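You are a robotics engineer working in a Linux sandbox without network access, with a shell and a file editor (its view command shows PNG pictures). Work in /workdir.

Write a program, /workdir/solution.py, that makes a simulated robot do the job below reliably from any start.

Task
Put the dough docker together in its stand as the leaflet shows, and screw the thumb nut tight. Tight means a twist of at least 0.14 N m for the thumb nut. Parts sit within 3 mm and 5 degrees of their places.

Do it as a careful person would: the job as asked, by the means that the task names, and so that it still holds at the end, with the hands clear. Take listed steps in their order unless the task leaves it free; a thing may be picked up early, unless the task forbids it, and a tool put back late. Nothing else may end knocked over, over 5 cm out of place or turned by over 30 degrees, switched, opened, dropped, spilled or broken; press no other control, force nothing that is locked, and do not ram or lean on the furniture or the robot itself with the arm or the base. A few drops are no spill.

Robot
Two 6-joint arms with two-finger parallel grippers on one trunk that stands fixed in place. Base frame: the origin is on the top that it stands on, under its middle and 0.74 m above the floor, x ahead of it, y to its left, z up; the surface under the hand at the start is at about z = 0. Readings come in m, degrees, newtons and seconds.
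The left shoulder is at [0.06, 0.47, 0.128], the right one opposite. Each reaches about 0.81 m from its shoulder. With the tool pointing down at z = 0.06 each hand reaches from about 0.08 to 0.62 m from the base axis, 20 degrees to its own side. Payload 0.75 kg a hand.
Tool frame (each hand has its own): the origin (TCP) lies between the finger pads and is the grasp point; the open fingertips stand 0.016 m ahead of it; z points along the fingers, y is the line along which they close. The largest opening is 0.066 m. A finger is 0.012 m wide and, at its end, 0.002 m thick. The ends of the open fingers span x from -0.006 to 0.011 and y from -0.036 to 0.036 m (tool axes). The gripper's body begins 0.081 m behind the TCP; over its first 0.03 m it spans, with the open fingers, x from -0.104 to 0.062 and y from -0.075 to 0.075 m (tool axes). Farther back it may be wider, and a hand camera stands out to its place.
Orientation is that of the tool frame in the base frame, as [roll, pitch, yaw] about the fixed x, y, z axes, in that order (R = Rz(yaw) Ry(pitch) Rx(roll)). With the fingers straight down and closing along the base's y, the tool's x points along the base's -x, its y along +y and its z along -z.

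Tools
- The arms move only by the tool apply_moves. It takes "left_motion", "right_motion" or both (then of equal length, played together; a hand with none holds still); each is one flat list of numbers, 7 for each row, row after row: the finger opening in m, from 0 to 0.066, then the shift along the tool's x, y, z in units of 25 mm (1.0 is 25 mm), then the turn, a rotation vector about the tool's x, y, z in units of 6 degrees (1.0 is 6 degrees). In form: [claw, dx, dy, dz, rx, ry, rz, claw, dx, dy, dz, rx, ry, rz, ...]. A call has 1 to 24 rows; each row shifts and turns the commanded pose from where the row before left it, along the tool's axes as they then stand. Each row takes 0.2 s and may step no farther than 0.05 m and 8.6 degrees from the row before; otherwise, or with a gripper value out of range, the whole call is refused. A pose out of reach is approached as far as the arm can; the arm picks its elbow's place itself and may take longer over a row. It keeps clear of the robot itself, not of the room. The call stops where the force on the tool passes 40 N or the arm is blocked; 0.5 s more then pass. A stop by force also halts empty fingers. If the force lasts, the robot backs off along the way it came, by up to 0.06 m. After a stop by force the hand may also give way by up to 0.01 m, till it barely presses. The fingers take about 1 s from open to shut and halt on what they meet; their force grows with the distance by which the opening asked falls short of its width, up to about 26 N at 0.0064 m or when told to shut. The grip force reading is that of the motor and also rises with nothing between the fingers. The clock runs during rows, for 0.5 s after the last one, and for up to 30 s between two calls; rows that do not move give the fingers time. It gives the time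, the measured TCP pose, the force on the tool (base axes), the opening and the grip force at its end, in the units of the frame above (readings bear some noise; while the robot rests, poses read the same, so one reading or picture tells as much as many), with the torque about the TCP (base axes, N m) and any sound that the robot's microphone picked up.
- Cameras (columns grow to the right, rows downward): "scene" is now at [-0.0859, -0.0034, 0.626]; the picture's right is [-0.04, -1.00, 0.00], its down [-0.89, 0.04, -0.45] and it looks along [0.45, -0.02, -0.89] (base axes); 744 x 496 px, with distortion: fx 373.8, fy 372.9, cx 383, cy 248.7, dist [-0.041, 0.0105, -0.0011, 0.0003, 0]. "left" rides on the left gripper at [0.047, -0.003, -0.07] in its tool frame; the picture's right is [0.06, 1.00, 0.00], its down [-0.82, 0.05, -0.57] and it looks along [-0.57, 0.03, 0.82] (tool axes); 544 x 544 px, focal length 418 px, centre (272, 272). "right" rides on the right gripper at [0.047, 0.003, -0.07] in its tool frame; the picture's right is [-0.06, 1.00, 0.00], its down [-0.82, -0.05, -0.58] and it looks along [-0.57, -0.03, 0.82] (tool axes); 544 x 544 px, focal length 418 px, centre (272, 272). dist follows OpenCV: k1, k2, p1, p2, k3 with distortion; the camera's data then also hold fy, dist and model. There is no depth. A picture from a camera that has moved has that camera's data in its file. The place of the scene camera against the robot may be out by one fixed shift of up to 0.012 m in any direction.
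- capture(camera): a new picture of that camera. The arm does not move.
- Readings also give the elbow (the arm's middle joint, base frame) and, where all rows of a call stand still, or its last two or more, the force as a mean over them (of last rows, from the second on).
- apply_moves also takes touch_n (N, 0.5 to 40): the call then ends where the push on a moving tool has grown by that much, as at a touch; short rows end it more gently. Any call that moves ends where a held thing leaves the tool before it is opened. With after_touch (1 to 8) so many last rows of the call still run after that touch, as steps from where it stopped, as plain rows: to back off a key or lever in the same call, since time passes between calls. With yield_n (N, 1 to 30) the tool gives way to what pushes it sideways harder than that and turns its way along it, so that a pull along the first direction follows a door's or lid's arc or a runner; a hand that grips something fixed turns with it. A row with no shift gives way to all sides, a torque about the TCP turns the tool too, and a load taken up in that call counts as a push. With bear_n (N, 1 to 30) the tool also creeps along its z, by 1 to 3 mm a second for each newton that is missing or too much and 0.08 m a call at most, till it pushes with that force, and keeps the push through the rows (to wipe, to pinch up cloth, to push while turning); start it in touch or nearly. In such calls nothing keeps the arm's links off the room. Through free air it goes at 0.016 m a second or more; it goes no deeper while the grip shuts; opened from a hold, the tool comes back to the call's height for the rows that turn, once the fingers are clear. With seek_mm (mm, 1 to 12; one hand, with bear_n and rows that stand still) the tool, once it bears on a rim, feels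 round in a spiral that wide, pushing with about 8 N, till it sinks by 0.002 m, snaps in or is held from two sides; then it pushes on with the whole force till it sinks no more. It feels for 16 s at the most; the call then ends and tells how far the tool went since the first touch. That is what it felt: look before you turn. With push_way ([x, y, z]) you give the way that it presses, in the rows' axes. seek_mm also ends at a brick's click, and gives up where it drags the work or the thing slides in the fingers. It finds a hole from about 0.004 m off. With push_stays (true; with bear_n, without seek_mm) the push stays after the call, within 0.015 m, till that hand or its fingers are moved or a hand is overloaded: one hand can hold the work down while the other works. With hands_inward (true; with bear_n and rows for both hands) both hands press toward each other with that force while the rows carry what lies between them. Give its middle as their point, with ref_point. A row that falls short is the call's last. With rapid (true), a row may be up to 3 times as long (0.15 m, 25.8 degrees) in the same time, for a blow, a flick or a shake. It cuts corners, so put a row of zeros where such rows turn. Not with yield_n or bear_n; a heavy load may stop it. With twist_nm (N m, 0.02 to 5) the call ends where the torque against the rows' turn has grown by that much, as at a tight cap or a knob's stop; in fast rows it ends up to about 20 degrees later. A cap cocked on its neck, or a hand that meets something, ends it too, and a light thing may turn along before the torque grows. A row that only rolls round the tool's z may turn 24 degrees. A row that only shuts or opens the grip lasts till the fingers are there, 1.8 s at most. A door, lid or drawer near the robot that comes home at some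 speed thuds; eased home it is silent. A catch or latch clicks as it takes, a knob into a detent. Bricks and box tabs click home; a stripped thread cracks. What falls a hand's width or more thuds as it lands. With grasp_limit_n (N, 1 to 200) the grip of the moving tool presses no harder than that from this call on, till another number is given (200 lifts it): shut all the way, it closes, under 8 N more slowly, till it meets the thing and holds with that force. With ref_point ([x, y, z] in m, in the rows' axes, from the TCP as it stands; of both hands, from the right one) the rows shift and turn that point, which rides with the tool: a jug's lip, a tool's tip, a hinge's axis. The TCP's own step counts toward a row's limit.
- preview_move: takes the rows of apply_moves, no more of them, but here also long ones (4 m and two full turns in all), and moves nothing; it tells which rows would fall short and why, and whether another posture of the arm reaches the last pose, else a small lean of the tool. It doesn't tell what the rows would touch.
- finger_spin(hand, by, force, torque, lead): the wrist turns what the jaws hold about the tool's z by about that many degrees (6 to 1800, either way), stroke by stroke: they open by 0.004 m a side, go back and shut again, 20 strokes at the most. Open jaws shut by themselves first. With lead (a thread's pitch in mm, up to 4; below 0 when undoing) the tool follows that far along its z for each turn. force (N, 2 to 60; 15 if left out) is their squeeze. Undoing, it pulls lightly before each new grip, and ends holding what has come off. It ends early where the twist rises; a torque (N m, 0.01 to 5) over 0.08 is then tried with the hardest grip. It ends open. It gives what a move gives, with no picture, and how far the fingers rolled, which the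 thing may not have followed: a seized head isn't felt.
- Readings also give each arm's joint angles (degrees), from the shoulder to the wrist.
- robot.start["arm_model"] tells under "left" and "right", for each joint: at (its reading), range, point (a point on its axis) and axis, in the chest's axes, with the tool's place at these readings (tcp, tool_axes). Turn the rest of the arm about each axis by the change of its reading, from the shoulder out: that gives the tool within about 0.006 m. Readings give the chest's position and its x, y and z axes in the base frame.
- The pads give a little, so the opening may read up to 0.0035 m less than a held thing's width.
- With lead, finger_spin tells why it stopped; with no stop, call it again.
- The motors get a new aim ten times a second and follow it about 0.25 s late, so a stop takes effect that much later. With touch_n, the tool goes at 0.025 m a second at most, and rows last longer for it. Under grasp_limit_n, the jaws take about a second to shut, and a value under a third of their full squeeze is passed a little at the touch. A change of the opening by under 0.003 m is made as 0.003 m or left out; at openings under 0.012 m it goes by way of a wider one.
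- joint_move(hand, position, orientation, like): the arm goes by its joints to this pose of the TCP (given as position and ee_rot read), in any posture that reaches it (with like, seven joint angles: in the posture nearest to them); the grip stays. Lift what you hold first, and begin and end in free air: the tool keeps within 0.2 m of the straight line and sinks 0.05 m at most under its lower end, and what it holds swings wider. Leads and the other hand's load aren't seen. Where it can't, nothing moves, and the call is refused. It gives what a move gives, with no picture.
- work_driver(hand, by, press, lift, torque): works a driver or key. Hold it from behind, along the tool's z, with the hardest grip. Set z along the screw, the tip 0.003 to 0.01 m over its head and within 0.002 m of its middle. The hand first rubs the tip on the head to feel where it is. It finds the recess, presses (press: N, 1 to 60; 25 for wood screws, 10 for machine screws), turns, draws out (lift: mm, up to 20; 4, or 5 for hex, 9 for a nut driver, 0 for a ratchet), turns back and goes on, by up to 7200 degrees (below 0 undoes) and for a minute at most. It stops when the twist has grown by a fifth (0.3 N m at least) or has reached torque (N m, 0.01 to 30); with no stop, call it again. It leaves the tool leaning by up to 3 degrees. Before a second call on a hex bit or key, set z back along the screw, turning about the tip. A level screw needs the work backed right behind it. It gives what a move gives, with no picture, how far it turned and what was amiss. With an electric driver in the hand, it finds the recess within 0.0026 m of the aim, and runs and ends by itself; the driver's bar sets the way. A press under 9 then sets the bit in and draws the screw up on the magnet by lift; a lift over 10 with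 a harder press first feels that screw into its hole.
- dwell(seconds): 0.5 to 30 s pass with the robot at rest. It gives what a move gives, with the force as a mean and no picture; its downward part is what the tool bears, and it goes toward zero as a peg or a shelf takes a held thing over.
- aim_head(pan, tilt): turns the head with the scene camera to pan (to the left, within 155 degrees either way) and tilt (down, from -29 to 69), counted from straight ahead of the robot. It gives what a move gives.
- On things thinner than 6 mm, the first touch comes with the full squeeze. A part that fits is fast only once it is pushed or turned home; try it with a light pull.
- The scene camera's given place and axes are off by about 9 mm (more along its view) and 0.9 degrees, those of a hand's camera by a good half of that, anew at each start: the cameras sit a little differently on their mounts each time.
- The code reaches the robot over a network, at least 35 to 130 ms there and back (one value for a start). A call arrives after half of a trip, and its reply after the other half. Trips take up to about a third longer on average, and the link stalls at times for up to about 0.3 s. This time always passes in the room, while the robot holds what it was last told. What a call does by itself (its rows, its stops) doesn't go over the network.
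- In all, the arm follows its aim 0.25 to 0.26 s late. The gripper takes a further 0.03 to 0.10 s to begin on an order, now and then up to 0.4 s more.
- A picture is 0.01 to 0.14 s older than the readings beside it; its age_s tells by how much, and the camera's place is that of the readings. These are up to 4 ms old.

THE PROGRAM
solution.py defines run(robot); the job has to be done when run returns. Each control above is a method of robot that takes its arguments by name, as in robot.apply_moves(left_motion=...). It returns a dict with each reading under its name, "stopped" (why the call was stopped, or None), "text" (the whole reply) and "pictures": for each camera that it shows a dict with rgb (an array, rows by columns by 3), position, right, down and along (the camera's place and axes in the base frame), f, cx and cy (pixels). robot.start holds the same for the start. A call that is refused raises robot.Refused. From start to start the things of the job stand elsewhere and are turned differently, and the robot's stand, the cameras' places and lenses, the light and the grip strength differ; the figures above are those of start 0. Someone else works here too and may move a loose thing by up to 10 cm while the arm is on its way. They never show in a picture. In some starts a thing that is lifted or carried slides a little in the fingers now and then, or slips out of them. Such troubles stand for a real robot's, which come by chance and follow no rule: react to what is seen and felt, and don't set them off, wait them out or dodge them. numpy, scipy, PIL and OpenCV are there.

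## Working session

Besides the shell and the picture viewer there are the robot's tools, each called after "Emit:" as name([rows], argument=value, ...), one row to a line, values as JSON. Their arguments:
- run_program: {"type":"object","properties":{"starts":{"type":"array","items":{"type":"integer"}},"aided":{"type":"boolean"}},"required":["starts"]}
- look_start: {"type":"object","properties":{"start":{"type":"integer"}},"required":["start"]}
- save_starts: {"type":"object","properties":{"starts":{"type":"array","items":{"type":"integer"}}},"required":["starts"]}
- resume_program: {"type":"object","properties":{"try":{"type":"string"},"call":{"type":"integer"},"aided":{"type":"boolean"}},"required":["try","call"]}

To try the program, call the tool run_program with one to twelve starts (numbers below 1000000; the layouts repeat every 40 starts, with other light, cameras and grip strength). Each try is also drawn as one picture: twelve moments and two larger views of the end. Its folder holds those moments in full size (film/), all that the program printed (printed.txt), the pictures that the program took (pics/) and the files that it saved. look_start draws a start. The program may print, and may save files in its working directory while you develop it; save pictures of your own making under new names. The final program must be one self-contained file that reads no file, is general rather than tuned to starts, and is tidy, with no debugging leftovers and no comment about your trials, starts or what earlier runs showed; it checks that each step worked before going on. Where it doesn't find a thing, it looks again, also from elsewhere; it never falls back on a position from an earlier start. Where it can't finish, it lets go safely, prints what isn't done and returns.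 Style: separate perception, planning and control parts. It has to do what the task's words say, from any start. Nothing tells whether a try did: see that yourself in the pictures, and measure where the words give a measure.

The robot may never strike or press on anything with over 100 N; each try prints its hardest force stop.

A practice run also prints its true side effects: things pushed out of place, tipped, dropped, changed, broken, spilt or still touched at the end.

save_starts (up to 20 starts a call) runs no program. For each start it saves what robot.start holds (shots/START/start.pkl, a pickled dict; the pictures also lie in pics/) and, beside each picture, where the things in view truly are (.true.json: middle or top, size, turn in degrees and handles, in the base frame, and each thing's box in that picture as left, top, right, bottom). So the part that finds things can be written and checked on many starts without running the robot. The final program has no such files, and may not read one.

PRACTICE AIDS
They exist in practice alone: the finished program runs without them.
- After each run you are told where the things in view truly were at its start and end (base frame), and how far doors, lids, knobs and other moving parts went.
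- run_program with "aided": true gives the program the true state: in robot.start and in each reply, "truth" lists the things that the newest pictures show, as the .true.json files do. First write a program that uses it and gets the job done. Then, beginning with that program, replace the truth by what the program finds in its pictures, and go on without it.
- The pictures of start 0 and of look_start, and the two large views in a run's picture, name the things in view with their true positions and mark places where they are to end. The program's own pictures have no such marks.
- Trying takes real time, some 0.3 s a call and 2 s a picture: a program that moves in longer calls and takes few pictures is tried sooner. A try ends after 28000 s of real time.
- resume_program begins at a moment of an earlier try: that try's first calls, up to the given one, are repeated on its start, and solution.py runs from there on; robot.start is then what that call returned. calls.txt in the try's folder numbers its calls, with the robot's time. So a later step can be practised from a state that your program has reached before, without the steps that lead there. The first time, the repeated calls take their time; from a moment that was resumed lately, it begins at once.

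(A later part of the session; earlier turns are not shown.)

```bash
cd /workdir/dev; cat src/80_job*
```

```text
# =============================================================================
# Control: the job
# =============================================================================

ATTEMPTS = 12                                        # for each part
CLOSE_VIEW = 0.15
LEAST_FIRST_SUPPORT = 0.4
LEAST_SUPPORT = {WHEEL: 0.42, RING: 0.55, BUSH: 0.55, NUT: 0.42}
LEAST_STACKED_SUPPORT = {WHEEL: 0.42, RING: 0.42, BUSH: 0.34, NUT: 0.55}
AT_PART = within(0.001, 0.0007, 2)
OVER_TIP = within(0.0005, 0.004, 1.5)
JUST_OVER_TIP = within(0.0006, 0.002, 2)
ALONG_AXLE = within(0.0004, 0.0015, 1.5)
ROUND_NUT = within(0.0006, 0.0015, 1.2)
TWIST_AIM = 0.185                                    # N m: well over tight, too little to wring the frame out of its stand


class Job:
    def __init__(self, robot):
        self.robot = robot
        self.bench, self.arms = None, {}
        self.in_hand = {}
        self.tips = {}
        self.nut_heights = []
        self.tried = []

    # ---- getting about

    def pilot(self, arm, solids=None):
        held = self.in_hand.get(arm.hand)
        return Pilot(arm.model, solids or self.bench.solids(), arm.gap if held else max(arm.gap, arm.opening), held)

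    def back_off(self, arm, pilot=None):
        """Leave a tight place along a straight line."""
        pilot = pilot or self.pilot(arm)
        room = pilot.clearance(arm.q)
        if room < TRAVEL_MARGIN / 2:
            free = pilot.way_out(arm.pose, margin=min(0.0, room) - 0.002)
            if free:
                arm.glide(free)
            else:
                arm.rise(0.03)
        if not arm.in_step:
            arm.synchronise()

    def try_travel(self, arm, pilot, goal, onwards=()):
        route = pilot.route(arm.q, goal)
        if route is None or not arm.allows(route + list(onwards)):
            say('  no route' if route is None else '  not allowed', arm.hand, (goal / DEG).round())  # DEV
            return False
        arm.follow(route)
        return True

    def travel(self, arm, goals, solids=None):
        """Go to the first of some postures to which there is a way."""
        pilot = self.pilot(arm, solids)
        self.back_off(arm, pilot)
        if not any(self.try_travel(arm, pilot, goal) for goal in itertools.islice(goals, 10)):
            raise Setback(f"the {arm.hand} arm finds no way")

    def approach(self, arm, options):
        """Go to the free end of the first of some visits to which there is a way; gives that visit or None."""
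        pilot = self.pilot(arm)
        self.back_off(arm, pilot)
        for visit in itertools.islice(options, 30):
            if self.try_travel(arm, pilot, arm.model.motors(visit.free), [arm.model.motors(visit.tool)]):
                return visit
        return None

    def park(self):
        for arm in self.arms.values():
            if np.abs(arm.q - PARKED).max() > 3 * DEG:
                self.travel(arm, [PARKED])

    def scene_view(self):
        picture = self.robot.capture(camera="scene")["pictures"]["scene"]
        PICS.append(('scene', picture, 0, NOW[0].get('time_s'), None))  # DEV
        return View("scene", picture)

    def scan(self):
        self.park()
        self.bench.update(self.bench.survey.locate(self.scene_view()))

    # ---- getting ready

    def find_bench(self):
        """Find the fixtures, turning the head if they don't show at once."""
        view = View("scene", self.robot.start["pictures"]["scene"])
        for pan, tilt in ((0, 62), (0, 52), (20, 60), (-20, 60), (None, None)):
            places = find_fixtures(view)
            if places:
                survey = Survey(places)
                survey.fit([view], (6, 3))
                return Bench(survey)
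            if pan is not None:
                self.robot.aim_head(pan=pan, tilt=tilt)
                view = self.scene_view()
        raise Setback("the stand and the boards are not to be seen")

    def survey_views(self, arm, targets, count):
        """Look at some points of the table from widely differing postures."""
        solids = self.bench.solids() + [box(Pose(), (-1, -1, 0), (1, 1, 0.03))]
        pilot = self.pilot(arm, solids)
        for q in survey_postures(pilot, targets, arm.q, count):
            if self.attempt(self.try_travel, arm, pilot, q):
                yield arm.look()

    def set_up(self):
        """Find the bench, and measure the errors of the arms and cameras against it."""
        self.bench = self.find_bench()
        survey = self.bench.survey
        self.arms = {hand: Arm(self.robot, hand, survey) for hand in HANDS}
        for arm in self.arms.values():
            self.try_travel(arm, self.pilot(arm), PARKED)
            arm.synchronise()
        views = []
        for count in (9, 13):
            for arm, board in zip(self.arms.values(), ("blue", "yellow")):
                corners = np.array(list(itertools.product((-0.35, 0.35), (-0.35, 0.35), [0]))) * SLABS[board]
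                views += self.survey_views(arm, [*(survey.frame(board) @ corners), self.bench.stand @ (0, 0.05, 0)], count)
                self.park()
            agreement = survey.calibrate(views + [self.scene_view()])
            say('cal', {h: round(float(a), 2) for h, a in agreement.items()}, len(views))  # DEV
            rec('cal', x=survey._pack())  # DEV
            if min(agreement.values()) > 0.7:
                return
        raise Setback("the cameras' pictures do not agree on where things are")

    # ---- finding and taking a part

    def search(self, kind):
        """Look for a part all over the table with the hand cameras."""
        say('SEARCH', kind.name)  # DEV
        for arm in self.arms.values():
            side = 1 if arm.hand == "left" else -1
            targets = [np.array([x, side * y, 0]) for x in (0.02, 0.14, 0.27) for y in (0.03, 0.18, 0.34)]
            arm.open(MAX_GAP)
            for view in self.survey_views(arm, targets, 12):
                spots = self.bench.candidates(view, Plan(view).spots(kind))
                if spots:
                    self.park()
                    return spots[0]
            self.park()
        self.bench.false_spots.clear()
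        raise Setback(f"no {kind.name} is to be found")

    def inspect(self, arm, spot):
        """The exact pose of a part, from two close views."""
        kind, point, views, points = spot.kind, spot.pose.p, [], []
        arm.opening = open_for(kind)
        for _ in range(2):
            self.travel(arm, viewpoints(self.pilot(arm), point, arm.q, CLOSE_VIEW, [view.pose.p - point for view in views]))
            views.append(arm.look())
            points += [p for p in [spot_near(views[-1], kind, point)] if p is not None]
            point = points[0] if points else point
        part = measure_part(views, kind, point)
        say('inspect', arm.hand, mm(part.pose.p), 'off', mm(part.pose.p - spot.pose.p), 'tilt %.0f s%.2f' % (part.tilt / DEG, part.support), len(points))  # DEV
        rec('inspect', kind=kind.name, pose=part.pose, support=part.support, spot=spot.pose.p)  # DEV
        if part.support < LEAST_FIRST_SUPPORT:
            self.bench.false_spots.append((kind, spot.pose.p))
            raise Setback(f"there is no {kind.name} where one seemed to lie")
        return part

    def check_held(self, arm, view):
        """Measure anew how the part lies in the hand."""
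        before = self.in_hand[arm.hand]
        held = find_held(view, before)
        say('  held', desc(held), 'gap', mm(arm.gap))  # DEV
        rec('held', kind=held.kind.name, pose=held.pose, before=before.pose, support=held.support, gap=arm.gap)  # DEV
        if held.support < LEAST_SUPPORT[held.kind] or not fits_gap(held.kind, arm.gap):
            raise Setback(f"the {held.kind.name} does not sit well in the fingers")
        self.in_hand[arm.hand] = held
        return held

    def take(self, arm, part, visit):
        """From the free end of a visit, look once more, go in, pinch the part and lift it."""
        kind, outwards = part.kind, unit(visit.free.p - visit.tool.p)
        if np.linalg.norm(visit.free.p - visit.tool.p) > 0.035:
            arm.glide(visit.tool.shifted(0.03 * outwards))
        now = find_again(arm.look(), part)
        say('  again', mm(now.pose.p - part.pose.p), 's%.2f' % now.support)  # DEV
        rec('again', kind=kind.name, pose=now.pose, before=part.pose, support=now.support)  # DEV
        if now.support < LEAST_SUPPORT[kind]:
            raise Setback(f"the {kind.name} is no longer where it was")
        goal = now.pose @ part.pose.inv @ visit.tool
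        arm.glide(goal.shifted(0.004 * outwards))
        arm.settle(goal, PINCH, AT_PART, 3)
        short = (arm.pose @ PINCH - goal @ PINCH)[2]
        if 0.0015 < short < 0.005:                   # the fingertips have met the board
            say('  met board', mm(short))  # DEV
            goal = goal.shifted(EZ * (short + 0.0005))
        arm.settle(goal, PINCH, AT_PART, 3)
        if np.linalg.norm(goal @ PINCH - arm.pose @ PINCH) > 0.003:
            raise Setback(f"the fingers did not get round the {kind.name}")
        expected = Part(kind, arm.pose.inv @ now.pose)
        arm.grip(GENTLE_GRIP)
        say('  gap', mm(arm.gap), 'expect', desc(expected))  # DEV
        if not fits_gap(kind, arm.gap):
            raise Setback(f"the fingers missed the {kind.name}")
        arm.grip(WHEEL_GRIP if kind is WHEEL else FULL_GRIP)
        expected.pose.p[1] = 0
        self.in_hand[arm.hand] = expected
        arm.glide(visit.free)

    def lay_down(self, arm):
        """Set the part in the hand on a clear spot of a board."""
        held = self.in_hand[arm.hand]
        spots = clear_spots(self.bench, arm.model, held.kind, arm.pose.p * (1, 1, 0))[:24:3]
        fingers = Pilot(arm.model, self.bench.solids(), arm.gap + 0.005)
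        visit = self.approach(arm, lay_downs(fingers, held, spots, arm.q))
        if visit is None:
            raise Setback(f"there is no place to lay the {held.kind.name} down")
        say('lay down', mm(visit.tool @ held.pose.p), 'tilt %.0f' % (Part(held.kind, visit.tool @ held.pose).tilt / DEG))  # DEV
        arm.glide(visit.tool.shifted(0.003 * EZ))
        arm.settle(visit.tool, held.pose.p, within(0.003, 0.0012, 4), 3)
        self.let_go(arm)
        arm.glide(visit.free)

    def let_go(self, arm):
        held = self.in_hand.pop(arm.hand)
        arm.open(open_for(held.kind))

    def tip_for(self, arm):
        """Where this arm last found the axle's tip, or where the stand's place puts it."""
        return self.bench.stand @ self.tips.get(arm.hand, AXLE_TIP)

    def grasp_options(self, arm, part):
        """Sets of grasps, each with whether it suits the axle; the later ones only serve to move a part."""
        def pilot(opening, padding):
            return Pilot(arm.model, self.bench.solids(part.pose.p, padding), opening)

        wide, narrow = pilot(open_for(part.kind), 0.003), pilot(min(MAX_GAP, 2 * part.kind.radius + 0.01), -0.002)
        at_axle = Pilot(arm.model, standing_solids(self.bench.survey), 2 * part.kind.radius)
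        leans = threadable_leans(at_axle, part.kind, self.tip_for(arm), self.bench.stand)
        yield True, wide, grasps(wide, part, leans, arm.q)
        yield True, narrow, grasps(narrow, part, leans, arm.q)
        widest = MAX_GAP / 2 - part.kind.radius - 0.004
        for aside in sorted({min(aside, widest) for aside in (0.0, 0.004, 0.008, 0.013, 0.018)}):
            fitting = pilot(min(MAX_GAP, 2 * (part.kind.radius + aside) + 0.01), -0.002)
            yield False, fitting, grasps(fitting, part, ALL_LEANS, arm.q, asides={-aside, aside})
            yield False, fitting, grasps(fitting, part, ALL_LEANS, arm.q, SLANTS, {-aside, aside}, 0.0055)

    def approach_part(self, arm, part):
        """Go to the start of a grasp not yet tried; gives it and whether it suits the axle, or None."""
        for suits_axle, pilot, options in self.grasp_options(arm, part):
            arm.opening = pilot.gap
            visit = self.approach(arm, (option for option in options if not any(map(option.resembles, self.tried))))
            if visit:
                say('  grasp', suits_axle, mm(pilot.gap), (arm.q / DEG).round())  # DEV
                self.tried.append(visit)
                return visit, suits_axle
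        return None

    def pick(self, spot):
        """Pick up the part at a spot; gives the arm and whether its grasp suits the axle, or None."""
        say('=====', len(self.bench.mounted), spot.kind.name, mm(spot.pose.p), 's%.2f' % spot.support, 'loose', len(self.bench.loose))  # DEV
        self.bench.troublesome.append(spot.pose.p)
        for arm in sorted(self.arms.values(), key=lambda a: np.linalg.norm(a.pose.p - spot.pose.p)):
            if next(viewpoints(self.pilot(arm), spot.pose.p, arm.q, CLOSE_VIEW), None) is None:
                continue
            part = self.inspect(arm, spot)
            self.bench.loose = [part if other is spot else other for other in self.bench.loose]
            grasp = self.approach_part(arm, part)
            if grasp:
                visit, suits_axle = grasp
                self.take(arm, part, visit)
                self.bench.loose = [other for other in self.bench.loose if other is not part]
                self.check_held(arm, arm.look())
                self.tried.clear()
                return arm, suits_axle
            self.park()
        self.tried.clear()
        return None

    def fetch(self, kind):
        """Take a part in a grasp that suits the axle, and give the arm.

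        Failing that, move the part or one in its way to a better place, and give None.
        """
        self.scan()
        spot = self.bench.easiest(kind) or self.search(kind)
        neighbour = self.bench.neighbour(spot)
        taken = self.pick(spot) or neighbour and self.pick(neighbour)
        if not taken:
            raise Setback(f"neither hand can take the {kind.name}")
        arm, suits_axle = taken
        if suits_axle and self.in_hand[arm.hand].kind is kind:
            return arm
        self.lay_down(arm)
        return None

    # ---- threading

    def go_to_axle(self, arm):
        """Bring the part in the hand beside the axle's tip; gives the attitude that it is to go on in, and lookouts."""
        held, tip = self.in_hand[arm.hand], self.tip_for(arm)
        pilot = self.pilot(arm)
        self.back_off(arm, pilot)
        for attitude in threading_attitudes(self.pilot(arm, standing_solids(self.bench.survey)), held, tip, self.bench.stand):
            level = on_tip(held, tip, attitude)
            lookouts = tip_lookouts(pilot, arm.view, held, tip, level)
            if lookouts and self.try_travel(arm, pilot, arm.model.motors(lookouts[0]), [arm.model.motors(level)]):
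                say('at axle', (arm.q / DEG).round(), [mm((l.inv @ tip)).round() for l in lookouts[:2]])  # DEV
                return attitude, lookouts
        raise Setback(f"the {held.kind.name} cannot be brought to the axle like this")

    def sight_tip(self, arm, lookouts):
        """Look for the axle's tip until two findings agree; gives it or None."""
        guess = self.tip_for(arm)
        findings = [guess] if arm.hand in self.tips else []
        for lookout in lookouts:
            if np.linalg.norm(lookout.p - arm.pose.p) > 0.008:
                arm.glide(lookout)
            view = arm.look()
            self.check_held(arm, view)
            tip, clarity = find_tip(view, guess, 0.007)
            say('  tip', mm(tip - self.bench.stand @ AXLE_TIP), '%.1f' % clarity)  # DEV
            rec('tip', tip=tip, guess=guess, clarity=clarity)  # DEV
            if clarity > 5:
                if any(np.linalg.norm(tip - other) < 0.0015 for other in findings):
                    self.tips[arm.hand] = self.bench.stand.inv @ tip
                    return tip
                findings.append(tip)
        return None

    def lower(self, arm, level, depth):
        """Lower the part in the hand onto the axle in short steps; gives how far it got past the tip."""
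        point = self.in_hand[arm.hand].pose.p

        def sunk():
            return (level @ point - arm.pose @ point)[2]

        arm.glide(level.shifted(0.011 * EZ))
        arm.settle(level.shifted(0.007 * EZ), point, OVER_TIP)
        arm.nudge(level.shifted(0.003 * EZ), point, ALONG_AXLE)
        arm.settle(level.shifted(0.003 * EZ), point, JUST_OVER_TIP, 4)
        say('  hover', mm(level @ point - arm.pose @ point))  # DEV
        stalls = 0
        while sunk() < depth - 0.003 and stalls < 2:
            before = sunk()
            arm.nudge(level.shifted(-min(depth, before + 0.007) * EZ), point, ALONG_AXLE)
            say('  down', mm(level @ point - arm.pose @ point), arm.reply[arm.hand + '_contact_force'])  # DEV
            stalls += sunk() < before + 0.002
        return sunk()

    def thread(self, arm):
        """Put the part in the hand on the axle and let it go; gives True."""
        kind = self.in_hand[arm.hand].kind
        for _ in range(5):
            attitude, lookouts = self.go_to_axle(arm)
            tip = self.sight_tip(arm, lookouts)
            if tip is None:
                self.tips.pop(arm.hand, None)
                self.scan()
                continue
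            level = on_tip(self.in_hand[arm.hand], tip, attitude)
            depth = min(THREADING_DEPTH, tip[2] - self.bench.stack_top - 0.002)
            try:
                self.lower(arm, level, depth)
                held = self.check_held(arm, arm.look())
                offset = arm.pose @ held.pose.p - EZ * kind.height / 2 - tip
                say('  on', mm(offset))  # DEV
                if has_gone_on(kind, offset):
                    self.let_go(arm)
                    return True
            finally:
                if arm.hand in self.in_hand and not fits_gap(kind, arm.gap):
                    self.let_go(arm)
                arm.rise(level.p[2] + LOOK_HEIGHT - arm.pose.p[2])
        raise Setback(f"the {kind.name} does not go on the axle")

    def is_on_axle(self, arm, kind):
        """Whether a part lies on top of the stack, as seen from up to three sides."""
        seat = self.seat_for(arm, kind)
        solids = self.bench.solids() + [part_solid(Part(kind, seat), 0.002)]
        sights = [EZ]
        for _ in range(3):
            self.travel(arm, viewpoints(self.pilot(arm, solids), seat.p, arm.q, CLOSE_VIEW + 0.01, sights), solids)
            view = arm.look()
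            part = find_stacked(view, kind, seat)
            say('stack', mm(part.pose.p - seat.p), 's%.2f' % part.support, 'sight %.0f' % (angle_between(view.pose.p - seat.p, EZ) / DEG))  # DEV
            rec('stack', kind=kind.name, seat=seat, pose=part.pose, support=part.support, n=len(self.bench.mounted))  # DEV
            if part.support > LEAST_STACKED_SUPPORT[kind]:
                return True
            sights.append(view.pose.p - seat.p)
        return False

    def seat_for(self, arm, kind):
        """Where this arm is to expect the next part on the axle."""
        seat = self.bench.seat(kind).shifted((self.tip_for(arm) - self.bench.stand @ AXLE_TIP) * (1, 1, 0))
        return seat.shifted(EZ * (THREAD_LENGTH - self.nut_sunk)) if kind is NUT else seat

    # ---- setbacks

    def attempt(self, step, *arguments):
        """Carry out a step; after a setback, tidy up and give None."""
        try:
            return step(*arguments)
        except Setback as setback:
            print(f"Setback: {setback}.")
            say('SETBACK', setback)  # DEV
            self.recover()
            return None

    def recover(self):
        """Put down what is still held, open the fingers and withdraw."""
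        for arm, step in itertools.product(self.arms.values(), (self.put_back, self.release, self.back_off)):
            try:
                step(arm)
            except Setback as setback:
                print(f"While withdrawing: {setback}.")
                say('SETBACK in recovery', setback)  # DEV

    def put_back(self, arm):
        if arm.hand in self.in_hand and arm.gap > 0.004:
            self.lay_down(arm)

    def release(self, arm):
        self.in_hand.pop(arm.hand, None)
        if arm.opening == 0:
            arm.open(min(MAX_GAP, max(arm.gap + 0.012, 0.036)))

    # ---- screwing

    @property
    def nut_sunk(self):
        return self.nut_heights[0] - self.nut_heights[-1] if self.nut_heights else 0.0

    def screwing_arm(self):
        """The arm that can stand most nearly upright over the nut, and its tool's pose there."""
        solids, centre = standing_solids(self.bench.survey), self.bench.seat(NUT).p + EZ * THREAD_LENGTH
        options = {arm: screwing_pose(Pilot(arm.model, solids, open_for(NUT)), centre) for arm in self.arms.values()}
        if not any(options.values()):
            raise Setback("neither hand can turn the nut")
        arm = min((arm for arm in options if options[arm]), key=lambda a: options[a][0])
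        say('screw', arm.hand, 'lean %.1f' % (options[arm][0] / DEG))  # DEV
        return arm, options[arm][1]

    def see_nut(self, arm, expected):
        nut = find_stacked(arm.look(), NUT, expected)
        say('nut', mm(nut.pose.p), 'tilt %.1f s%.2f' % (nut.tilt / DEG, nut.support))  # DEV
        rec('nut', pose=nut.pose, support=nut.support)  # DEV
        if nut.support < LEAST_STACKED_SUPPORT[NUT]:
            raise Setback("the nut is not where it was on the axle")
        return nut.pose

    def grip_nut(self, arm, centre, attitude):
        goal = Pose(centre - attitude @ NUT_GRIP, attitude)
        if np.linalg.norm(goal.p - arm.pose.p) > 0.008:
            arm.glide(goal.shifted(0.004 * EZ))
        arm.settle(goal, NUT_GRIP, ROUND_NUT)
        if np.hypot(*(arm.pose @ NUT_GRIP - centre)[:2]) > 0.002:
            raise Setback("the fingers did not get round the nut")
        arm.grip(FULL_GRIP)
        if not fits_gap(NUT, arm.gap):
            raise Setback("the fingers missed the nut")

    def wind_up(self, arm, friction):
        """Turn on in small steps until the twist is as aimed for or rises no more; gives the twist that was reached."""
        twists = []
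        while len(twists) < 16 and (len(twists) < 5 or max(twists[-3:]) > max(twists[:-3]) + 0.005):
            arm.roll(1.2 * DEG, 1.2 * DEG)
            twists.append(arm.steady_twist() - friction)
            say('    wind %.3f' % twists[-1], (arm.q / DEG).round(1), arm.reply[arm.hand + '_contact_force'], arm.reply[arm.hand + '_ft_torque'], mm(arm.gap), [(t['centre'], t['yaw'], t['tilt']) for t in arm.reply.get('truth', []) if 'nut' in t['name']])  # DEV
            if twists[-1] > TWIST_AIM:
                break
        say('  wind up', np.round(twists, 2), 'grip', arm.reply[arm.hand + '_finger_force'])  # DEV
        return max(twists)

    def stroke(self, arm, friction):
        """Turn the gripped nut for one stroke or until it resists; gives the twist that was reached."""
        step = (6 if self.nut_sunk < 0.65 * THREAD_LENGTH else 3.5) * DEG
        while True:
            left = STROKE - STROKE_START - clockwise(arm.hand) * arm.q[5]
            if left < 10 * DEG or arm.roll(left, step, twist_nm=0.1):
                return 0.0
            twist = self.wind_up(arm, friction)
            if twist > 0.7 * TIGHT:
                return twist

    def screw(self, arm, tool):
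        """Screw the nut down by strokes of the last joint and tighten it; gives the twist."""
        nut = self.seat_for(arm, NUT)
        self.park()
        arm.opening = open_for(NUT)
        self.travel(arm, [arm.model.motors(tool.shifted(0.04 * EZ), JOINT_LEEWAY)],
                    self.bench.solids() + [part_solid(Part(NUT, nut), 0.002)])
        friction = arm.wrist_friction()
        try:
            for _ in range(20):
                arm.roll(-STROKE_START - clockwise(arm.hand) * arm.q[5], 24 * DEG)
                nut = self.see_nut(arm, nut)
                self.nut_heights.append(nut.p[2])
                self.grip_nut(arm, nut.p, tool.R)
                if len(self.nut_heights) > 2 and self.nut_sunk < 0.001:      # the thread has not taken yet
                    say('  press')  # DEV
                    arm.glide(arm.pose.shifted(-0.002 * EZ))
                twist = self.stroke(arm, friction)
                say('  stroke', (arm.q / DEG).round(1), 'gap', mm(arm.gap), 'twist %.2f' % twist, 'sunk', mm(self.nut_sunk))  # DEV
                seated = self.nut_sunk > 0.55 * THREAD_LENGTH
                if twist and not seated:                                     # cross-threaded: undo it
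                    arm.roll(-STROKE_START - 15 * DEG - clockwise(arm.hand) * arm.q[5], 8 * DEG)
                arm.open(open_for(NUT))
                if seated and twist > 1.15 * TIGHT:
                    self.see_nut(arm, nut)
                    return twist
            raise Setback("the nut does not come tight")
        finally:
            arm.open(open_for(NUT))
            arm.rise(0.04)

    # ---- the whole

    def mount(self, kind):
        """Get one more part onto the axle."""
        for _ in range(ATTEMPTS):
            arm = self.attempt(self.fetch, kind)
            if arm:
                threaded = self.attempt(self.thread, arm)
                seen = self.attempt(self.is_on_axle, arm, kind)
                if seen or threaded and not self.lies_about(kind):
                    return
        raise Setback(f"the {kind.name} could not be put on")

    def lies_about(self, kind):
        """Whether as many parts of a kind lie loose as before one was taken."""
        self.scan()
        say('COUNT', [round(spot.support, 2) for spot in self.bench.loose if spot.kind is kind])  # DEV
        return kind is NUT or sum(spot.kind is kind for spot in self.bench.loose) >= self.bench.still_needed(kind)

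    def fit_nut(self):
        """Put the nut on and screw it tight, starting anew if it comes off; gives the twist."""
        self.mount(NUT)
        for _ in range(4):
            arm, tool = self.screwing_arm()
            twist = self.attempt(self.screw, arm, tool)
            if twist:
                return twist
            if self.nut_sunk < 0.002 and not self.attempt(self.is_on_axle, arm, NUT):
                self.nut_heights.clear()
                self.mount(NUT)
        raise Setback("the nut could not be screwed tight")

    def assemble(self):
        self.set_up()
        for kind in LEAFLET_ORDER[:-1]:
            self.mount(kind)
            self.bench.mounted.append(kind)
        twist = self.fit_nut()
        self.bench.mounted.append(NUT)
        print(f"The docker is put together; the nut was tightened with {twist:.2f} N m.")


def run(robot):
    job = Job(robot)
    try:
        job.assemble()
    except Setback as setback:
        say('GAVE UP', setback)  # DEV
        job.recover()
        missing = LEAFLET_ORDER[len(job.bench.mounted):] if job.bench else LEAFLET_ORDER
        print(f"Not finished: {setback}. Still to be fitted: {', '.join(kind.name for kind in missing)}.")
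    job.attempt(job.park)
```

```bash
cd /workdir/dev; cat src/70_control*; cat src/60_planning*
```

```text
# =============================================================================
# Control
# =============================================================================

TRAVEL_SPEED = 0.17
GENTLE_GRIP, WHEEL_GRIP, FULL_GRIP = 7, 16, 200      # N


def within(across, height, degrees):
    """Tolerances for a pose: level, upright and in attitude."""
    return np.r_[across, across, height, [degrees * DEG] * 3]


class Setback(Exception):
    """A step that did not work out."""


def rows_between(start, poses, gap):
    """The rows of a move through some poses, in the robot's own units."""
    rows = []
    for a, b in zip([start] + poses, poses):
        step = a.inv @ b
        rows.append([gap, *(step.p / 0.025), *(rotvec(step.R) / (6 * DEG))])
    return rows


def flattened(rows):
    return [float(value) for row in rows for value in row]


def subdivided(hand, start, postures, step, turn):
    """More postures along the same way, so that the tool makes no longer step than those given."""
    path = []
    for a, b in zip([start] + postures, postures):
        poses = [forward(hand, a + share * (b - a)) for share in np.linspace(0, 1, 7)]
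        pace = max(max(np.linalg.norm(v.p - u.p) / step, np.linalg.norm(rotvec(u.R.T @ v.R)) / turn)
                   for u, v in zip(poses, poses[1:]))
        count = int(6 * pace) + 1
        path += [a + (k + 1) / count * (b - a) for k in range(count)]
    return path


class Slack:
    """How far each joint's command has to lead it, backwards and forwards, before it moves."""

    PER_LOAD = np.array([[0, -0.245, -0.17, -0.8, -0.3, 0], [0, -0.09, -0.02, -0.8, -0.3, 0]]) * DEG
    LIGHT = np.array([True, False, False, True, True, True])

    def __init__(self, hand):
        self.hand = hand
        self.direction = np.zeros(6)
        self.unloaded = np.array([[-0.12, -0.8, -0.3, -0.1, -0.15, -0.1], [0.12, 0.4, 0.3, 0.1, 0.15, 0.1]]) * DEG

    def leads(self, q):
        return self.unloaded + self.PER_LOAD * gravity_torques(self.hand, q)

    def command(self, q, change):
        backwards, forwards = self.leads(q)
        return q + np.where(change > 2e-4, forwards, np.where(change < -2e-4, backwards, (backwards + forwards) / 2))

    def learn(self, command, q, wanted, change):
        """Learn from the joints that went the way they were to go, and from the light ones that stayed put."""
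        errors = np.clip(command - q - self.leads(q), -0.5 * DEG, 0.5 * DEG)
        for way, sign in enumerate((-1, 1)):
            moved = (sign * wanted > 0) & (sign * change > 0.15 * DEG)
            stuck = (sign * wanted > 0.08 * DEG) & ~moved & (sign * errors[way] > 0) & self.LIGHT
            self.unloaded[way] += (0.35 * moved + 0.6 * stuck) * errors[way]
            self.direction[moved] = sign


class Arm:
    """Moves one arm and takes its pictures. Poses are true ones, postures are motor angles."""

    def __init__(self, robot, hand, survey):
        self.robot, self.hand, self.survey = robot, hand, survey
        self.slack = Slack(hand)
        self.opening, self.view = MAX_GAP, None
        self.note(robot.start)
        self.aim, self.in_step = self.reading, False

    @property
    def model(self):
        return self.survey.arms[self.hand]

    @property
    def pose(self):
        return self.model.tool(self.q)

    def note(self, reply):
        turn = Rotation.from_euler("xyz", reply[self.hand + "_ee_rot"], degrees=True).as_matrix()
        self.reading = Pose(reply[self.hand + "_position"], turn)
        self.q = inverse(self.hand, self.reading)
        self.gap = reply[self.hand + "_finger_gap"]
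        self.twist = -float(self.reading.axis @ reply[self.hand + "_ft_torque"])
        self.reply = NOW[0] = reply  # DEV

    def call(self, control, **arguments):
        try:
            reply = control(**arguments)
        except self.robot.Refused as refusal:
            self.aim, self.in_step = self.reading, False
            raise Setback(f"a move of the {self.hand} arm was refused: {refusal}") from refusal
        self.note(reply)
        return reply

    def send(self, rows, **options):
        """Play some rows; gives False if they ended at a rising twist, as asked for."""
        for first in range(0, len(rows), 24):
            reply = self.call(self.robot.apply_moves, **{self.hand + "_motion": flattened(rows[first:first + 24])}, **options)
            if reply["stopped"] or "out of reach" in reply["text"]:
                self.aim, self.in_step = self.reading, "is now the measured one" in (reply["stopped"] or "")
                if "twist_nm" in options and "torque grew" in reply["text"]:
                    return False
                raise Setback(f"the {self.hand} arm was stopped: {reply['stopped'] or 'out of reach'}")
        return True

    def commands(self, postures, speed):
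        """The postures that the arm passes row by row, and those that it has to be told for that."""
        path = subdivided(self.hand, self.q, postures, 0.2 * speed, 7.5 * DEG)
        led = [self.slack.command(b, b - a) for a, b in zip([self.q] + path, path)]
        return path, subdivided(self.hand, inverse(self.hand, self.aim), led, 0.047, 8.3 * DEG)

    def allows(self, postures):
        """Whether the robot itself finds all these postures in reach and clear of its own body."""
        commands = self.commands(postures, TRAVEL_SPEED)[1]
        poses = [forward(self.hand, q) for q in commands[:-12][::len(commands) // 12 + 1] + commands[-12:]]
        rows = rows_between(self.aim, poses, self.opening)
        try:
            return "fall short" not in self.robot.preview_move(**{self.hand + "_motion": flattened(rows)})["text"]
        except self.robot.Refused:
            return False

    def follow(self, postures, speed=TRAVEL_SPEED):
        """Pass through some postures, leading each joint by its slack."""
        path, commands = self.commands(postures, speed)
        poses = [forward(self.hand, q) for q in commands]
        rows, before = rows_between(self.aim, poses, self.opening), self.q
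        self.aim = poses[-1]
        self.send(rows)
        self.slack.learn(commands[-1], self.q, path[-1] - ([before] + path)[-2], self.q - before)
        LOG.append((self.hand, self.reply['time_s'], before, path[-1], commands[-1], self.q, speed, len(rows)))  # DEV

    def synchronise(self):
        """Make the robot's commanded pose the one that is kept here."""
        angles = Rotation.from_matrix(self.aim.R).as_euler("xyz", degrees=True)
        self.call(self.robot.joint_move, hand=self.hand, position=flattened([self.aim.p]), orientation=flattened([angles]))
        self.in_step = True

    def glide(self, goal, speed=0.06):
        """Go to a pose along a straight line."""
        path = [self.model.motors(pose, JOINT_LEEWAY) for pose in poses_between(self.pose, goal)]
        if path[-1] is None:
            raise Setback(f"the {self.hand} arm cannot reach that far")
        self.follow([q for q in path if q is not None], speed)

    def rise(self, height):
        """Lift the tool straight up, or by the shoulder alone where the arm is too short for that."""
        goal = self.pose.shifted(height * EZ)
        if self.model.motors(goal, JOINT_LEEWAY) is not None:
            self.glide(goal)
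        else:
            reach = np.hypot(*(goal.p - chain(self.hand, self.q)[1][0])[:2])
            self.follow([self.q - np.r_[0, height / reach, 0, 0, 0, 0]], 0.06)

    def roll(self, angle, step, **options):
        """Turn the last joint alone, clockwise as seen from the wrist."""
        count = max(1, math.ceil(abs(angle) / step - 1e-6))
        self.aim = self.aim @ Pose(R=rot(EZ * angle))
        return self.send([[self.opening, 0, 0, 0, 0, 0, angle / count / (6 * DEG)]] * count, **options)

    def steady_twist(self):
        first = self.twist
        self.call(self.robot.dwell, seconds=0.5)
        return (first + self.twist) / 2

    def wrist_friction(self):
        """The twist that is read while the last joint turns clockwise in free air."""
        twists = []
        for _ in range(5):
            self.roll(1.2 * DEG, 1.2 * DEG)
            twists.append(self.steady_twist())
        say('friction', np.round(twists, 3))  # DEV
        return max(0.0, np.mean(twists[1:]))

    def miss(self, goal, point, tolerance):
        """How far a point of the tool and its attitude are from a goal, in units of their tolerances."""
        return np.r_[goal @ point - self.pose @ point, rotvec(goal.R @ self.pose.R.T)] / tolerance

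    def nudge(self, goal, point, tolerance, speed=0.03):
        """One short step to a goal, with the coarse shoulder and elbow only where they do more good than harm."""
        axes, joints, _ = chain(self.hand, self.q)
        effect = np.c_[np.cross(axes, self.pose @ point - joints), axes].T / tolerance[:, None]
        miss, options = self.miss(goal, point, tolerance), []
        for used in itertools.product((1,), (0, 1), (0, 1), (1,), (1,), (1,)):
            J = effect * used
            change = np.linalg.solve(J.T @ J + np.eye(6) * 100, J.T @ miss)
            if np.all((self.q + change < JOINT_HIGH + 0.3 * DEG) | (change < 0)) or not options:
                scatter = np.where(change * self.slack.direction > 0, 0.08, 0.2) * DEG * used
                options.append((np.sum((J @ change - miss) ** 2) + np.sum((effect * scatter) ** 2), change))
        self.follow([self.q + min(options, key=lambda option: option[0])[1]], speed)

    def settle(self, goal, point, tolerance, tries=5):
        for _ in range(tries):
            if np.abs(self.miss(goal, point, tolerance)).max() < 1:
                break
            self.nudge(goal, point, tolerance)
            say('  settle', (self.miss(goal, point, tolerance) * tolerance / np.r_[[MM] * 3, [DEG] * 3]).round(1))  # DEV
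        return np.abs(self.miss(goal, point, tolerance)).max() < 2

    def open(self, opening):
        self.opening = opening
        self.send([[opening, 0, 0, 0, 0, 0, 0]], grasp_limit_n=FULL_GRIP)

    def grip(self, force):
        self.opening = 0.0
        self.send([[0.0, 0, 0, 0, 0, 0, 0]], grasp_limit_n=force)

    def look(self):
        self.call(self.robot.dwell, seconds=0.5)
        picture = self.call(self.robot.capture, camera=self.hand)["pictures"][self.hand]
        self.view = self.survey.locate(View(self.hand, picture, self.q, self.gap))
        PICS.append((self.hand, dict(picture, q=self.q), self.gap, self.reply['time_s'], self.reply.get('truth')))  # DEV
        return self.view


LOG, PICS, NOW, REC = [], [], [{}], []  # DEV
def say(*a): open('say.txt', 'a').write(' '.join(map(str, ('%.0f' % NOW[0].get('time_s', 0), '#%d' % (len(PICS) - 1)) + a)) + '\n')  # DEV
def mm(v): return (np.asarray(v) / MM).round(1)  # DEV
def desc(p): return 'p%s lean %.1f roll %.1f s%.2f' % (mm(p.pose.p), math.atan2(p.pose.axis[0], -p.pose.axis[2]) / DEG, math.asin(p.pose.axis[1]) / DEG, p.support)  # DEV
def rec(tag, **k): REC.append(dict(tag=tag, pic=len(PICS) - 1, t=NOW[0].get('time_s'), **{n: (v.p, v.R) if isinstance(v, Pose) else v for n, v in k.items()}))  # DEV
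# =============================================================================
# Planning: what is in the way, and routes round it
# =============================================================================

TRAVEL_MARGIN = 0.014
# Sections through a finger: z, the span in x, the span in y beyond half the opening, and a padding.
FINGER_SECTIONS = np.array([[17, -1, 9, 0, 2, 0], [9, -4, 11, 1, 5, 0.3], [0, -7, 13, 2, 9, 1], [-11, -11, 15, 3, 14, 2],
                            [-24, -16, 20, 4, 19, 3.5], [-38, -21, 26, 5, 25, 5], [-52, -24, 28, 5, 29, 6],
                            [-66, -24, 28, 2, 32, 6]]) * MM
GRIPPER_BOXES = np.array([[[-21, -75, -104], [21, 75, -81]], [[-30, -30, -140], [25, 30, -104]],
                          [[-106, -21, -142], [-30, 21, -104]], [[40, -14, -92], [62, 14, -68]]]) * MM


def box_points(low, high, spacing):
    """Points on the faces of a box."""
    axes = [np.linspace(a, b, int(math.ceil((b - a) / spacing)) + 1) for a, b in zip(low, high)]
    points = np.array(list(itertools.product(*axes)))
    return points[np.any((points == low) | (points == high), axis=1)]


def spheres(points, radius):
    return np.c_[points, np.full(len(points), radius)]


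GRIPPER_BODY = np.vstack([spheres(box_points(low, high, 0.019), 0.007) for low, high in GRIPPER_BOXES]
                         + [spheres(np.outer([-0.15, -0.18, -0.205], EZ), 0.052)])


def finger_spheres(gap):
    return np.array([(x, side * (gap / 2 + y), z, padding) for z, x0, x1, y0, y1, padding in FINGER_SECTIONS
                     for x in (x0, (x0 + x1) / 2, x1) for y in (y0, y1) for side in (-1, 1)])


def part_spheres(part):
    """Spheres along a part's outer rim."""
    radius = part.kind.height / 2
    rim = np.array([heading(a) for a in np.arange(12) * PIN_PITCH]) * (part.kind.radius - 0.8 * radius)
    return spheres(part.pose @ rim, radius)


def box(frame, low, high):
    """A solid, as its pose, its half sizes and the radius by which its upright edges are rounded off."""
    return frame @ Pose(np.add(low, high) / 2), np.subtract(high, low) / 2, 0.0


def cylinder(frame, radius, bottom, top):
    return frame @ Pose(EZ * (bottom + top) / 2), EZ * (top - bottom) / 2, radius


def part_solid(part, padding=0.0):
    half = part.kind.height / 2 + padding
    return cylinder(part.pose, part.kind.radius + padding, -half, half)


def ground_solids(survey):
    slabs = [box(survey.frame(name), (-x / 2, -y / 2, -0.02), (x / 2, y / 2, z)) for name, (x, y, z) in SLABS.items()]
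    return slabs + [box(Pose(), (-2, -2, -1), (2, 2, 0))]


def axle_solids(survey, mounted):
    """The axle and the parts on it."""
    foot = survey.frame("stand") @ Pose(AXLE_TIP * (1, 1, 0))
    tops = SHOULDER_HEIGHT + np.cumsum([kind.height for kind in mounted])
    stack = [cylinder(foot, kind.radius, 0, top) for kind, top in zip(mounted, tops)]
    return stack[-3:] + [cylinder(foot, AXLE_RADIUS, 0, AXLE_TIP[2])]


def standing_solids(survey):
    """The stand with the docker's frame, the leaflet, and the robot's mast and bases."""
    stand = survey.frame("stand")
    sheet = survey.frame("leaflet") @ Pose(R=rot(EY * math.atan2(LEAFLET_RUN, LEAFLET_HEIGHT)))
    solids = [box(stand, low, high) for low, high in STAND_BOXES]
    solids += [box(sheet, (0, -LEAFLET_WIDTH / 2, 0), (0.1, LEAFLET_WIDTH / 2, math.hypot(LEAFLET_RUN, LEAFLET_HEIGHT))),
               cylinder(Pose(), 0.046, 0, 0.08), cylinder(Pose(R=rot(EY * -MAST_LEAN)), 0.036, 0, 0.6)]
    for foot in (Pose(SHOULDER * (1, 1, 0)), Pose(SHOULDER * (1, -1, 0))):
        solids += [cylinder(foot, 0.1, 0, 0.012), cylinder(foot, 0.062, 0, 0.17)]
    return solids


class Obstacles:
    def __init__(self, solids):
        self.R = np.array([pose.R for pose, _, _ in solids])
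        self.p = np.array([pose.p for pose, _, _ in solids])
        self.half = np.array([half for _, half, _ in solids])
        self.rounding = np.array([rounding for _, _, rounding in solids])

    def distances(self, points):
        """The distance of each point from the nearest solid, below zero inside one."""
        x, y, z = np.moveaxis(np.abs((points - self.p[:, None]) @ self.R) - self.half[:, None], 2, 0)

        def joined(a, b):
            return np.hypot(np.maximum(a, 0), np.maximum(b, 0)) + np.minimum(np.maximum(a, b), 0)

        return joined(joined(x, y) - self.rounding[:, None], z).min(axis=0)

    def clearance(self, balls):
        return np.min(self.distances(balls[:, :3]) - balls[:, 3])


ARM_BASE = Obstacles([box(Pose(SHOULDER * (1, 1, 0)), (-0.2, -0.102, 0), (0.102, 0.102, 0.082))])


def poses_between(start, end):
    turn = rotvec(end.R @ start.R.T)
    steps = int(max(np.linalg.norm(end.p - start.p) / 0.008, np.linalg.norm(turn) / (4 * DEG))) + 1
    return [start.nudged(np.r_[turn, end.p - start.p] * (k + 1) / steps) for k in range(steps)]


class Pilot:
    """Plans for one arm, with its fingers at one opening and perhaps a part between them."""

    def __init__(self, model, solids, gap, held=None):
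        self.model, self.obstacles, self.gap = model, Obstacles(solids), gap
        self.gripper = np.vstack([finger_spheres(gap), GRIPPER_BODY])
        self.balls = np.vstack([self.gripper, part_spheres(held)]) if held else self.gripper

    def clearance(self, q):
        _, joints, tool = chain(self.model.hand, q + self.model.bend(q))
        forearm = spheres(np.linspace(joints[2], joints[3], 8), 0.045)
        return self.obstacles.clearance(np.vstack([np.c_[tool @ self.balls[:, :3], self.balls[:, 3]], forearm]))

    def base_room(self, q):
        """Roughly how far the hand is from where the robot stops it for its own base."""
        return ARM_BASE.clearance(np.c_[forward("left", q) @ self.gripper[:, :3], self.gripper[:, 3]])

    def posture(self, pose, margin, leeway=0.0):
        """Motor angles for a pose that is in reach and has that much room, else None."""
        q = self.model.motors(pose, leeway)
        return q if q is not None and self.clearance(q) >= margin else None

    def might_reach(self, places, attitudes, rise):
        """A quick test of many tool poses: within the first joint's range, and over the table once risen so far."""
        x, y, _ = (places - WRIST_TO_TCP * attitudes[:, :, 2]).T * np.c_[[1, 1 if self.model.hand == "left" else -1, 1]]
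        swivels = np.arctan2(SHOULDER[1] - y, x - SHOULDER[0]) - self.model.errors[0]
        lowest = places[:, 2] + np.min(attitudes[:, 2] @ self.gripper[:, :3].T - self.gripper[:, 3], axis=1)
        return (swivels < JOINT_HIGH[0]) & (lowest > -rise)

    def line(self, start, end, margin):
        """Motor angles along a straight line between two poses, or None."""
        path = []
        for pose in poses_between(start, end):
            path.append(self.posture(pose, margin, JOINT_LEEWAY))
            if path[-1] is None:
                return None
        return path

    def way_out(self, pose, least=0.03, margin=0.0):
        """A pose in free air that a straight line joins to a tight one, or None."""
        for length in (least, least + 0.025, least + 0.06):
            for direction in (unit(EZ - pose.axis), EZ, -pose.axis):
                free = pose.shifted(length * direction)
                if self.posture(free, TRAVEL_MARGIN) is not None and self.line(pose, free, margin):
                    return free
        return None

    def is_free(self, a, b, margin):
        """Whether the straight way between two postures keeps its margin all along."""
        sweep = np.abs(b - a) @ (0.55, 0.55, 0.45, 0.23, 0.23, 0.12) + 1e-9
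        share = 0.0
        while share < 1:
            room = self.clearance(a + share * (b - a)) - margin
            if room < 0:
                return False
            share += (room + 0.006) / sweep
        return True

    def route(self, start, goal):
        """Postures that lead from one posture to another through free air, or None."""
        margin = min(TRAVEL_MARGIN, self.clearance(start), self.clearance(goal)) - 0.002

        def raised(q):
            poses = (self.model.tool(q).shifted((-back, 0, up)) for up, back in ((0.05, 0), (0.1, 0), (0.17, 0), (0.1, 0.06)))
            postures = (self.posture(pose, TRAVEL_MARGIN) for pose in poses)
            return [[]] + [[p] for p in postures if p is not None and self.is_free(q, p, margin)]

        if self.is_free(start, goal, margin):
            return [goal]
        openings = itertools.product(raised(start), raised(goal))
        routes = [first + middle + last + [goal] for first, last in openings
                  for middle in ([], [np.r_[CROSSING[:5], start[5]]], [np.r_[CROSSING[:5], goal[5]]])]
        for route in sorted(routes, key=lambda r: sum(travel_cost(a, b) for a, b in zip([start] + r, r))):
            if all(self.is_free(a, b, margin) for a, b in zip([start] + route, route)):
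                return route
        return None


CROSSING = np.array([55, -12, 92, 0, 100, 0]) * DEG      # high above the arm's own board
PARKED = np.array([35, -12, 94, 0, 98, 0]) * DEG         # out of the scene camera's way


def travel_cost(a, b):
    return np.linalg.norm((b - a) * (1, 1, 1, 0.6, 0.6, 0.4))


def joint_room(q):
    """How far the nearest joint is from its limit."""
    return min(np.min(q - JOINT_LOW), np.min(JOINT_HIGH - q))


def facing(model, attitude, point, distance):
    """The tool pose from which its camera has a point at that distance, above the fingertips."""
    return Pose(point - attitude @ (model.mount @ (distance * unit((0, -0.25, 1)))), attitude)


def viewpoints(pilot, point, start, distance, earlier=()):
    """Postures with a clear sight of a point, from above and unlike some earlier lines of sight."""
    options = []
    for turn, lean, stretch in itertools.product(range(0, 360, 20), (-10, 5, 20, 32, 44), (1, 1.25, 1.6)):
        pose = facing(pilot.model, tool_attitude(turn * DEG, lean * DEG), point, distance * stretch)
        q, sight = pilot.model.motors(pose), pose @ pilot.model.mount.p - point
        if q is not None:
            likeness = max((max(0.0, 38 * DEG - angle_between(sight, other)) for other in earlier), default=0.0)
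            options.append((awkwardness(q, start) + angle_between(sight, EZ) + 4 * likeness + stretch, q, sight))
    for _, q, sight in sorted(options, key=lambda option: option[0]):
        line = point + np.linspace(0.035, np.linalg.norm(sight), 12)[:, None] * unit(sight)
        if pilot.clearance(q) > TRAVEL_MARGIN + 0.006 and pilot.obstacles.distances(line).min() > 0.012:
            yield q


def survey_postures(pilot, targets, start, count):
    """Widely differing postures from which the camera sees some of the targets."""
    poses = (facing(pilot.model, tool_attitude(turn * DEG, lean * DEG), target, distance)
             for target in targets for turn in range(0, 360, 40) for lean in (5, 25, 45) for distance in (0.2, 0.28))
    options = [q for q in (pilot.posture(pose, 0.04) for pose in poses) if q is not None and joint_room(q) > 2 * DEG]
    spread = np.array(options) * (1.5, 1.5, 1.5, 1, 1, 0.4)
    chosen = [int(np.argmin(np.linalg.norm(spread - spread.mean(0), axis=1)))]
    while len(chosen) < count:
        chosen.append(int(np.argmax(np.linalg.norm(spread[:, None] - spread[chosen], axis=2).min(1))))
    return sorted((options[k] for k in chosen), key=lambda q: q[5] * (1 if start[5] < 0 else -1))
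```

```bash
cd /workdir/dev; cat build.py; ls exp; cat exp/common.py; cat src/40_views.py; diff /tmp/src_028/70_control.py src/70_control.py
```

```text
import glob,sys
src=''.join(open(f).read() for f in sorted(glob.glob('/workdir/dev/src/*.py')))
if sys.argv[1]=='final':
    src=''.join(l for l in src.splitlines(True) if not l.rstrip().endswith('# DEV')).rstrip()+'\n'
else:
    src+='\n'+open('/workdir/dev/exp/common.py').read()+'\n'+open(f'/workdir/dev/exp/{sys.argv[1]}.py').read()
compile(src,'solution.py','exec')
open('/workdir/solution.py','w').write(src);print(len(src.splitlines()),'lines')
common.py
dev.py
e1.py
e2.py
e3.py
e4.py
e5.py
e6.py
e7.py
e8.py
import pickle, time, os, traceback
np.set_printoptions(precision=4,suppress=True,linewidth=170)
def dump(**extra):
    small=[(c,{k:(cv2.imencode('.png',v)[1] if k=='rgb' else v) for k,v in p.items()},g,t,tr) for c,p,g,t,tr in PICS]
    cal=[r['x'] for r in REC if r['tag']=='cal']
    pickle.dump(dict(log=LOG,pics=small,rec=REC,cal=cal[-1] if cal else None,**extra),open('log.pkl','wb'))
_run=run
def run(robot):
    try: _run(robot)
    except Exception: say('CRASH',traceback.format_exc());print('CRASH')
    say('END cpu %.0f'%time.process_time());dump()
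# =============================================================================
# Perception: pictures and edges
# =============================================================================

class View:
    """One picture as an ideal pinhole camera would have taken it; of a hand's, with its posture and opening."""

    def __init__(self, camera, picture, q=None, gap=MAX_GAP):
        self.camera, self.q, self.gap = camera, q, gap
        self.f, self.centre = picture["f"], np.array([picture["cx"], picture["cy"]])
        rgb = np.ascontiguousarray(picture["rgb"])
        if "dist" in picture:
            lens = np.array([[self.f, 0, picture["cx"]], [0, picture.get("fy", self.f), picture["cy"]], [0, 0, 1]])
            ideal = lens.copy()
            ideal[1, 1] = self.f
            rgb = cv2.undistort(rgb, lens, np.asarray(picture["dist"], float), None, ideal)
        self.image = cv2.GaussianBlur(rgb.astype(np.float32), (0, 0), 0.7)
        u, _, vt = np.linalg.svd(np.array([picture["right"], picture["down"], picture["along"]], float).T)
        self.given = self.pose = Pose(picture["position"], u @ vt)
        self.mount = CAMERA_MOUNT.get(camera)

    @property
    def tool(self):
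        return self.pose @ self.mount.inv

    def pixels(self, in_camera):
        return self.centre + self.f * in_camera[..., :2] / np.maximum(in_camera[..., 2:], 1e-3)

    def project(self, points):
        return self.pixels(self.pose.inv @ points)

    def on_level(self, px, z):
        """Where the rays through pixels meet a level plane."""
        px = np.asarray(px, float)
        rays = np.concatenate([(px - self.centre) / self.f, np.ones(px.shape[:-1] + (1,))], -1) @ self.pose.R.T
        return self.pose.p + rays * (z - self.pose.p[2]) / np.minimum(rays[..., 2:], -1e-3)

    def in_frame(self, px, margin=3):
        return np.all((px > margin) & (px < np.array(self.image.shape[1::-1]) - 1 - margin), axis=-1)

    def sees(self, px, margin=3):
        """Which pixels lie in the frame and clear of the hand's own fingers."""
        clear = self.in_frame(px, margin)
        for side in (-1, 1) if self.mount else ():
            corners = self.pixels(self.mount.inv @ finger_corners(side, self.gap))
            behind = True
            for a, b in zip(corners, corners[1:]):
                along = unit(b - a)
                behind = behind & (side * ((px - a) @ (along[1], -along[0])) > -margin)
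            clear = clear & ~behind
        return clear


def finger_corners(side, gap):
    return (FINGER_OUTLINE + (0, gap / 2, 0)) * (1, side, 1)


def sample(image, px):
    """Bilinear samples of an image at an array of pixel positions."""
    flat = px.reshape(-1, 2).astype(np.float32)
    rows = np.resize(flat, (len(flat) // 1024 + 1, 1024, 2)) if len(flat) else np.zeros((1, 1, 2), np.float32)
    values = cv2.remap(image, rows, None, cv2.INTER_LINEAR, borderMode=cv2.BORDER_REPLICATE)
    return values.reshape((-1,) + image.shape[2:])[:len(flat)].reshape(px.shape[:-1] + image.shape[2:])


def edge_normals(view, placed, points, tangents):
    """Pixels of outline points and the picture's normals to the right of their tangents."""
    px = view.pixels(placed @ points)
    along = unit(view.pixels(placed @ (points + tangents * 1e-5)) - px)
    return px, np.stack([-along[..., 1], along[..., 0]], -1)


def find_edges(image, px, normals, reach):
    """The steepest step near each pixel along its normal, and how steep it is.

    In a one-channel image only falling steps count, in a colour image any.
    """
    steps = np.arange(-reach - 1, reach + 1.01, 0.5)
    profile = sample(image, px[:, None] + normals[:, None] * steps[:, None])
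    fall = profile[:, :-2] - profile[:, 2:]
    fall = np.linalg.norm(fall, axis=2) if fall.ndim == 3 else fall
    steps = steps[1:-1]
    best = 1 + np.argmax((fall * (1 - 0.5 * (steps / (reach + 1)) ** 2))[:, 1:-1], axis=1)
    before, peak, after = (fall[np.arange(len(px)), best + k] for k in (-1, 0, 1))
    shift = np.clip(0.5 * (before - after) / np.minimum(before - 2 * peak + after, -1e-6), -1, 1)
    return px + normals * (steps[best] + 0.5 * shift)[:, None], peak


def polyline(corners, spacing):
    """Points and tangents along straight edges, keeping off their ends."""
    points, tangents = [], []
    for a, b in corners:
        count = max(4, int(np.linalg.norm(b - a) / spacing))
        points.append(a + (np.arange(1, count + 1) / (count + 1))[:, None] * (b - a))
        tangents.append(np.tile(unit(b - a), (count, 1)))
    return np.vstack(points), np.vstack(tangents)


46a47
>     LIGHT = np.array([True, False, False, True, True, True])
60,64c61,68
<     def learn(self, command, q, change):
<         errors = command - q - self.leads(q)
<         for way, moved in enumerate((change < -0.15 * DEG, change > 0.15 * DEG)):
<             self.unloaded[way] += np.where(moved, 0.35 * np.clip(errors[way], -0.5 * DEG, 0.5 * DEG), 0)
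<             self.direction[moved] = 2 * way - 1
---
>     def learn(self, command, q, wanted, change):
>         """Learn from the joints that went the way they were to go, and from the light ones that stayed put."""
>         errors = np.clip(command - q - self.leads(q), -0.5 * DEG, 0.5 * DEG)
>         for way, sign in enumerate((-1, 1)):
>             moved = (sign * wanted > 0) & (sign * change > 0.15 * DEG)
>             stuck = (sign * wanted > 0.08 * DEG) & ~moved & (sign * errors[way] > 0) & self.LIGHT
>             self.unloaded[way] += (0.35 * moved + 0.6 * stuck) * errors[way]
>             self.direction[moved] = sign
76d79
<         self.picture_shift = robot.start["pictures"][hand]["position"] - (self.reading @ CAMERA_MOUNT[hand]).p
137,138c140
<         last_change = path[-1] - ([before] + path)[-2]
<         self.slack.learn(commands[-1], self.q, np.where(last_change * (self.q - before) > 0, self.q - before, 0))
---
>         self.slack.learn(commands[-1], self.q, path[-1] - ([before] + path)[-2], self.q - before)
218,221c220,222
<         picture = dict(self.robot.capture(camera=self.hand)["pictures"][self.hand])
<         picture["position"] = picture["position"] - self.picture_shift
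<         self.view = self.survey.locate(View(self.hand, picture, self.gap))
<         PICS.append((self.hand, picture, self.gap, self.reply['time_s'], self.reply.get('truth')))  # DEV
---
>         picture = self.call(self.robot.capture, camera=self.hand)["pictures"][self.hand]
>         self.view = self.survey.locate(View(self.hand, picture, self.q, self.gap))
>         PICS.append((self.hand, dict(picture, q=self.q), self.gap, self.reply['time_s'], self.reply.get('truth')))  # DEV
```

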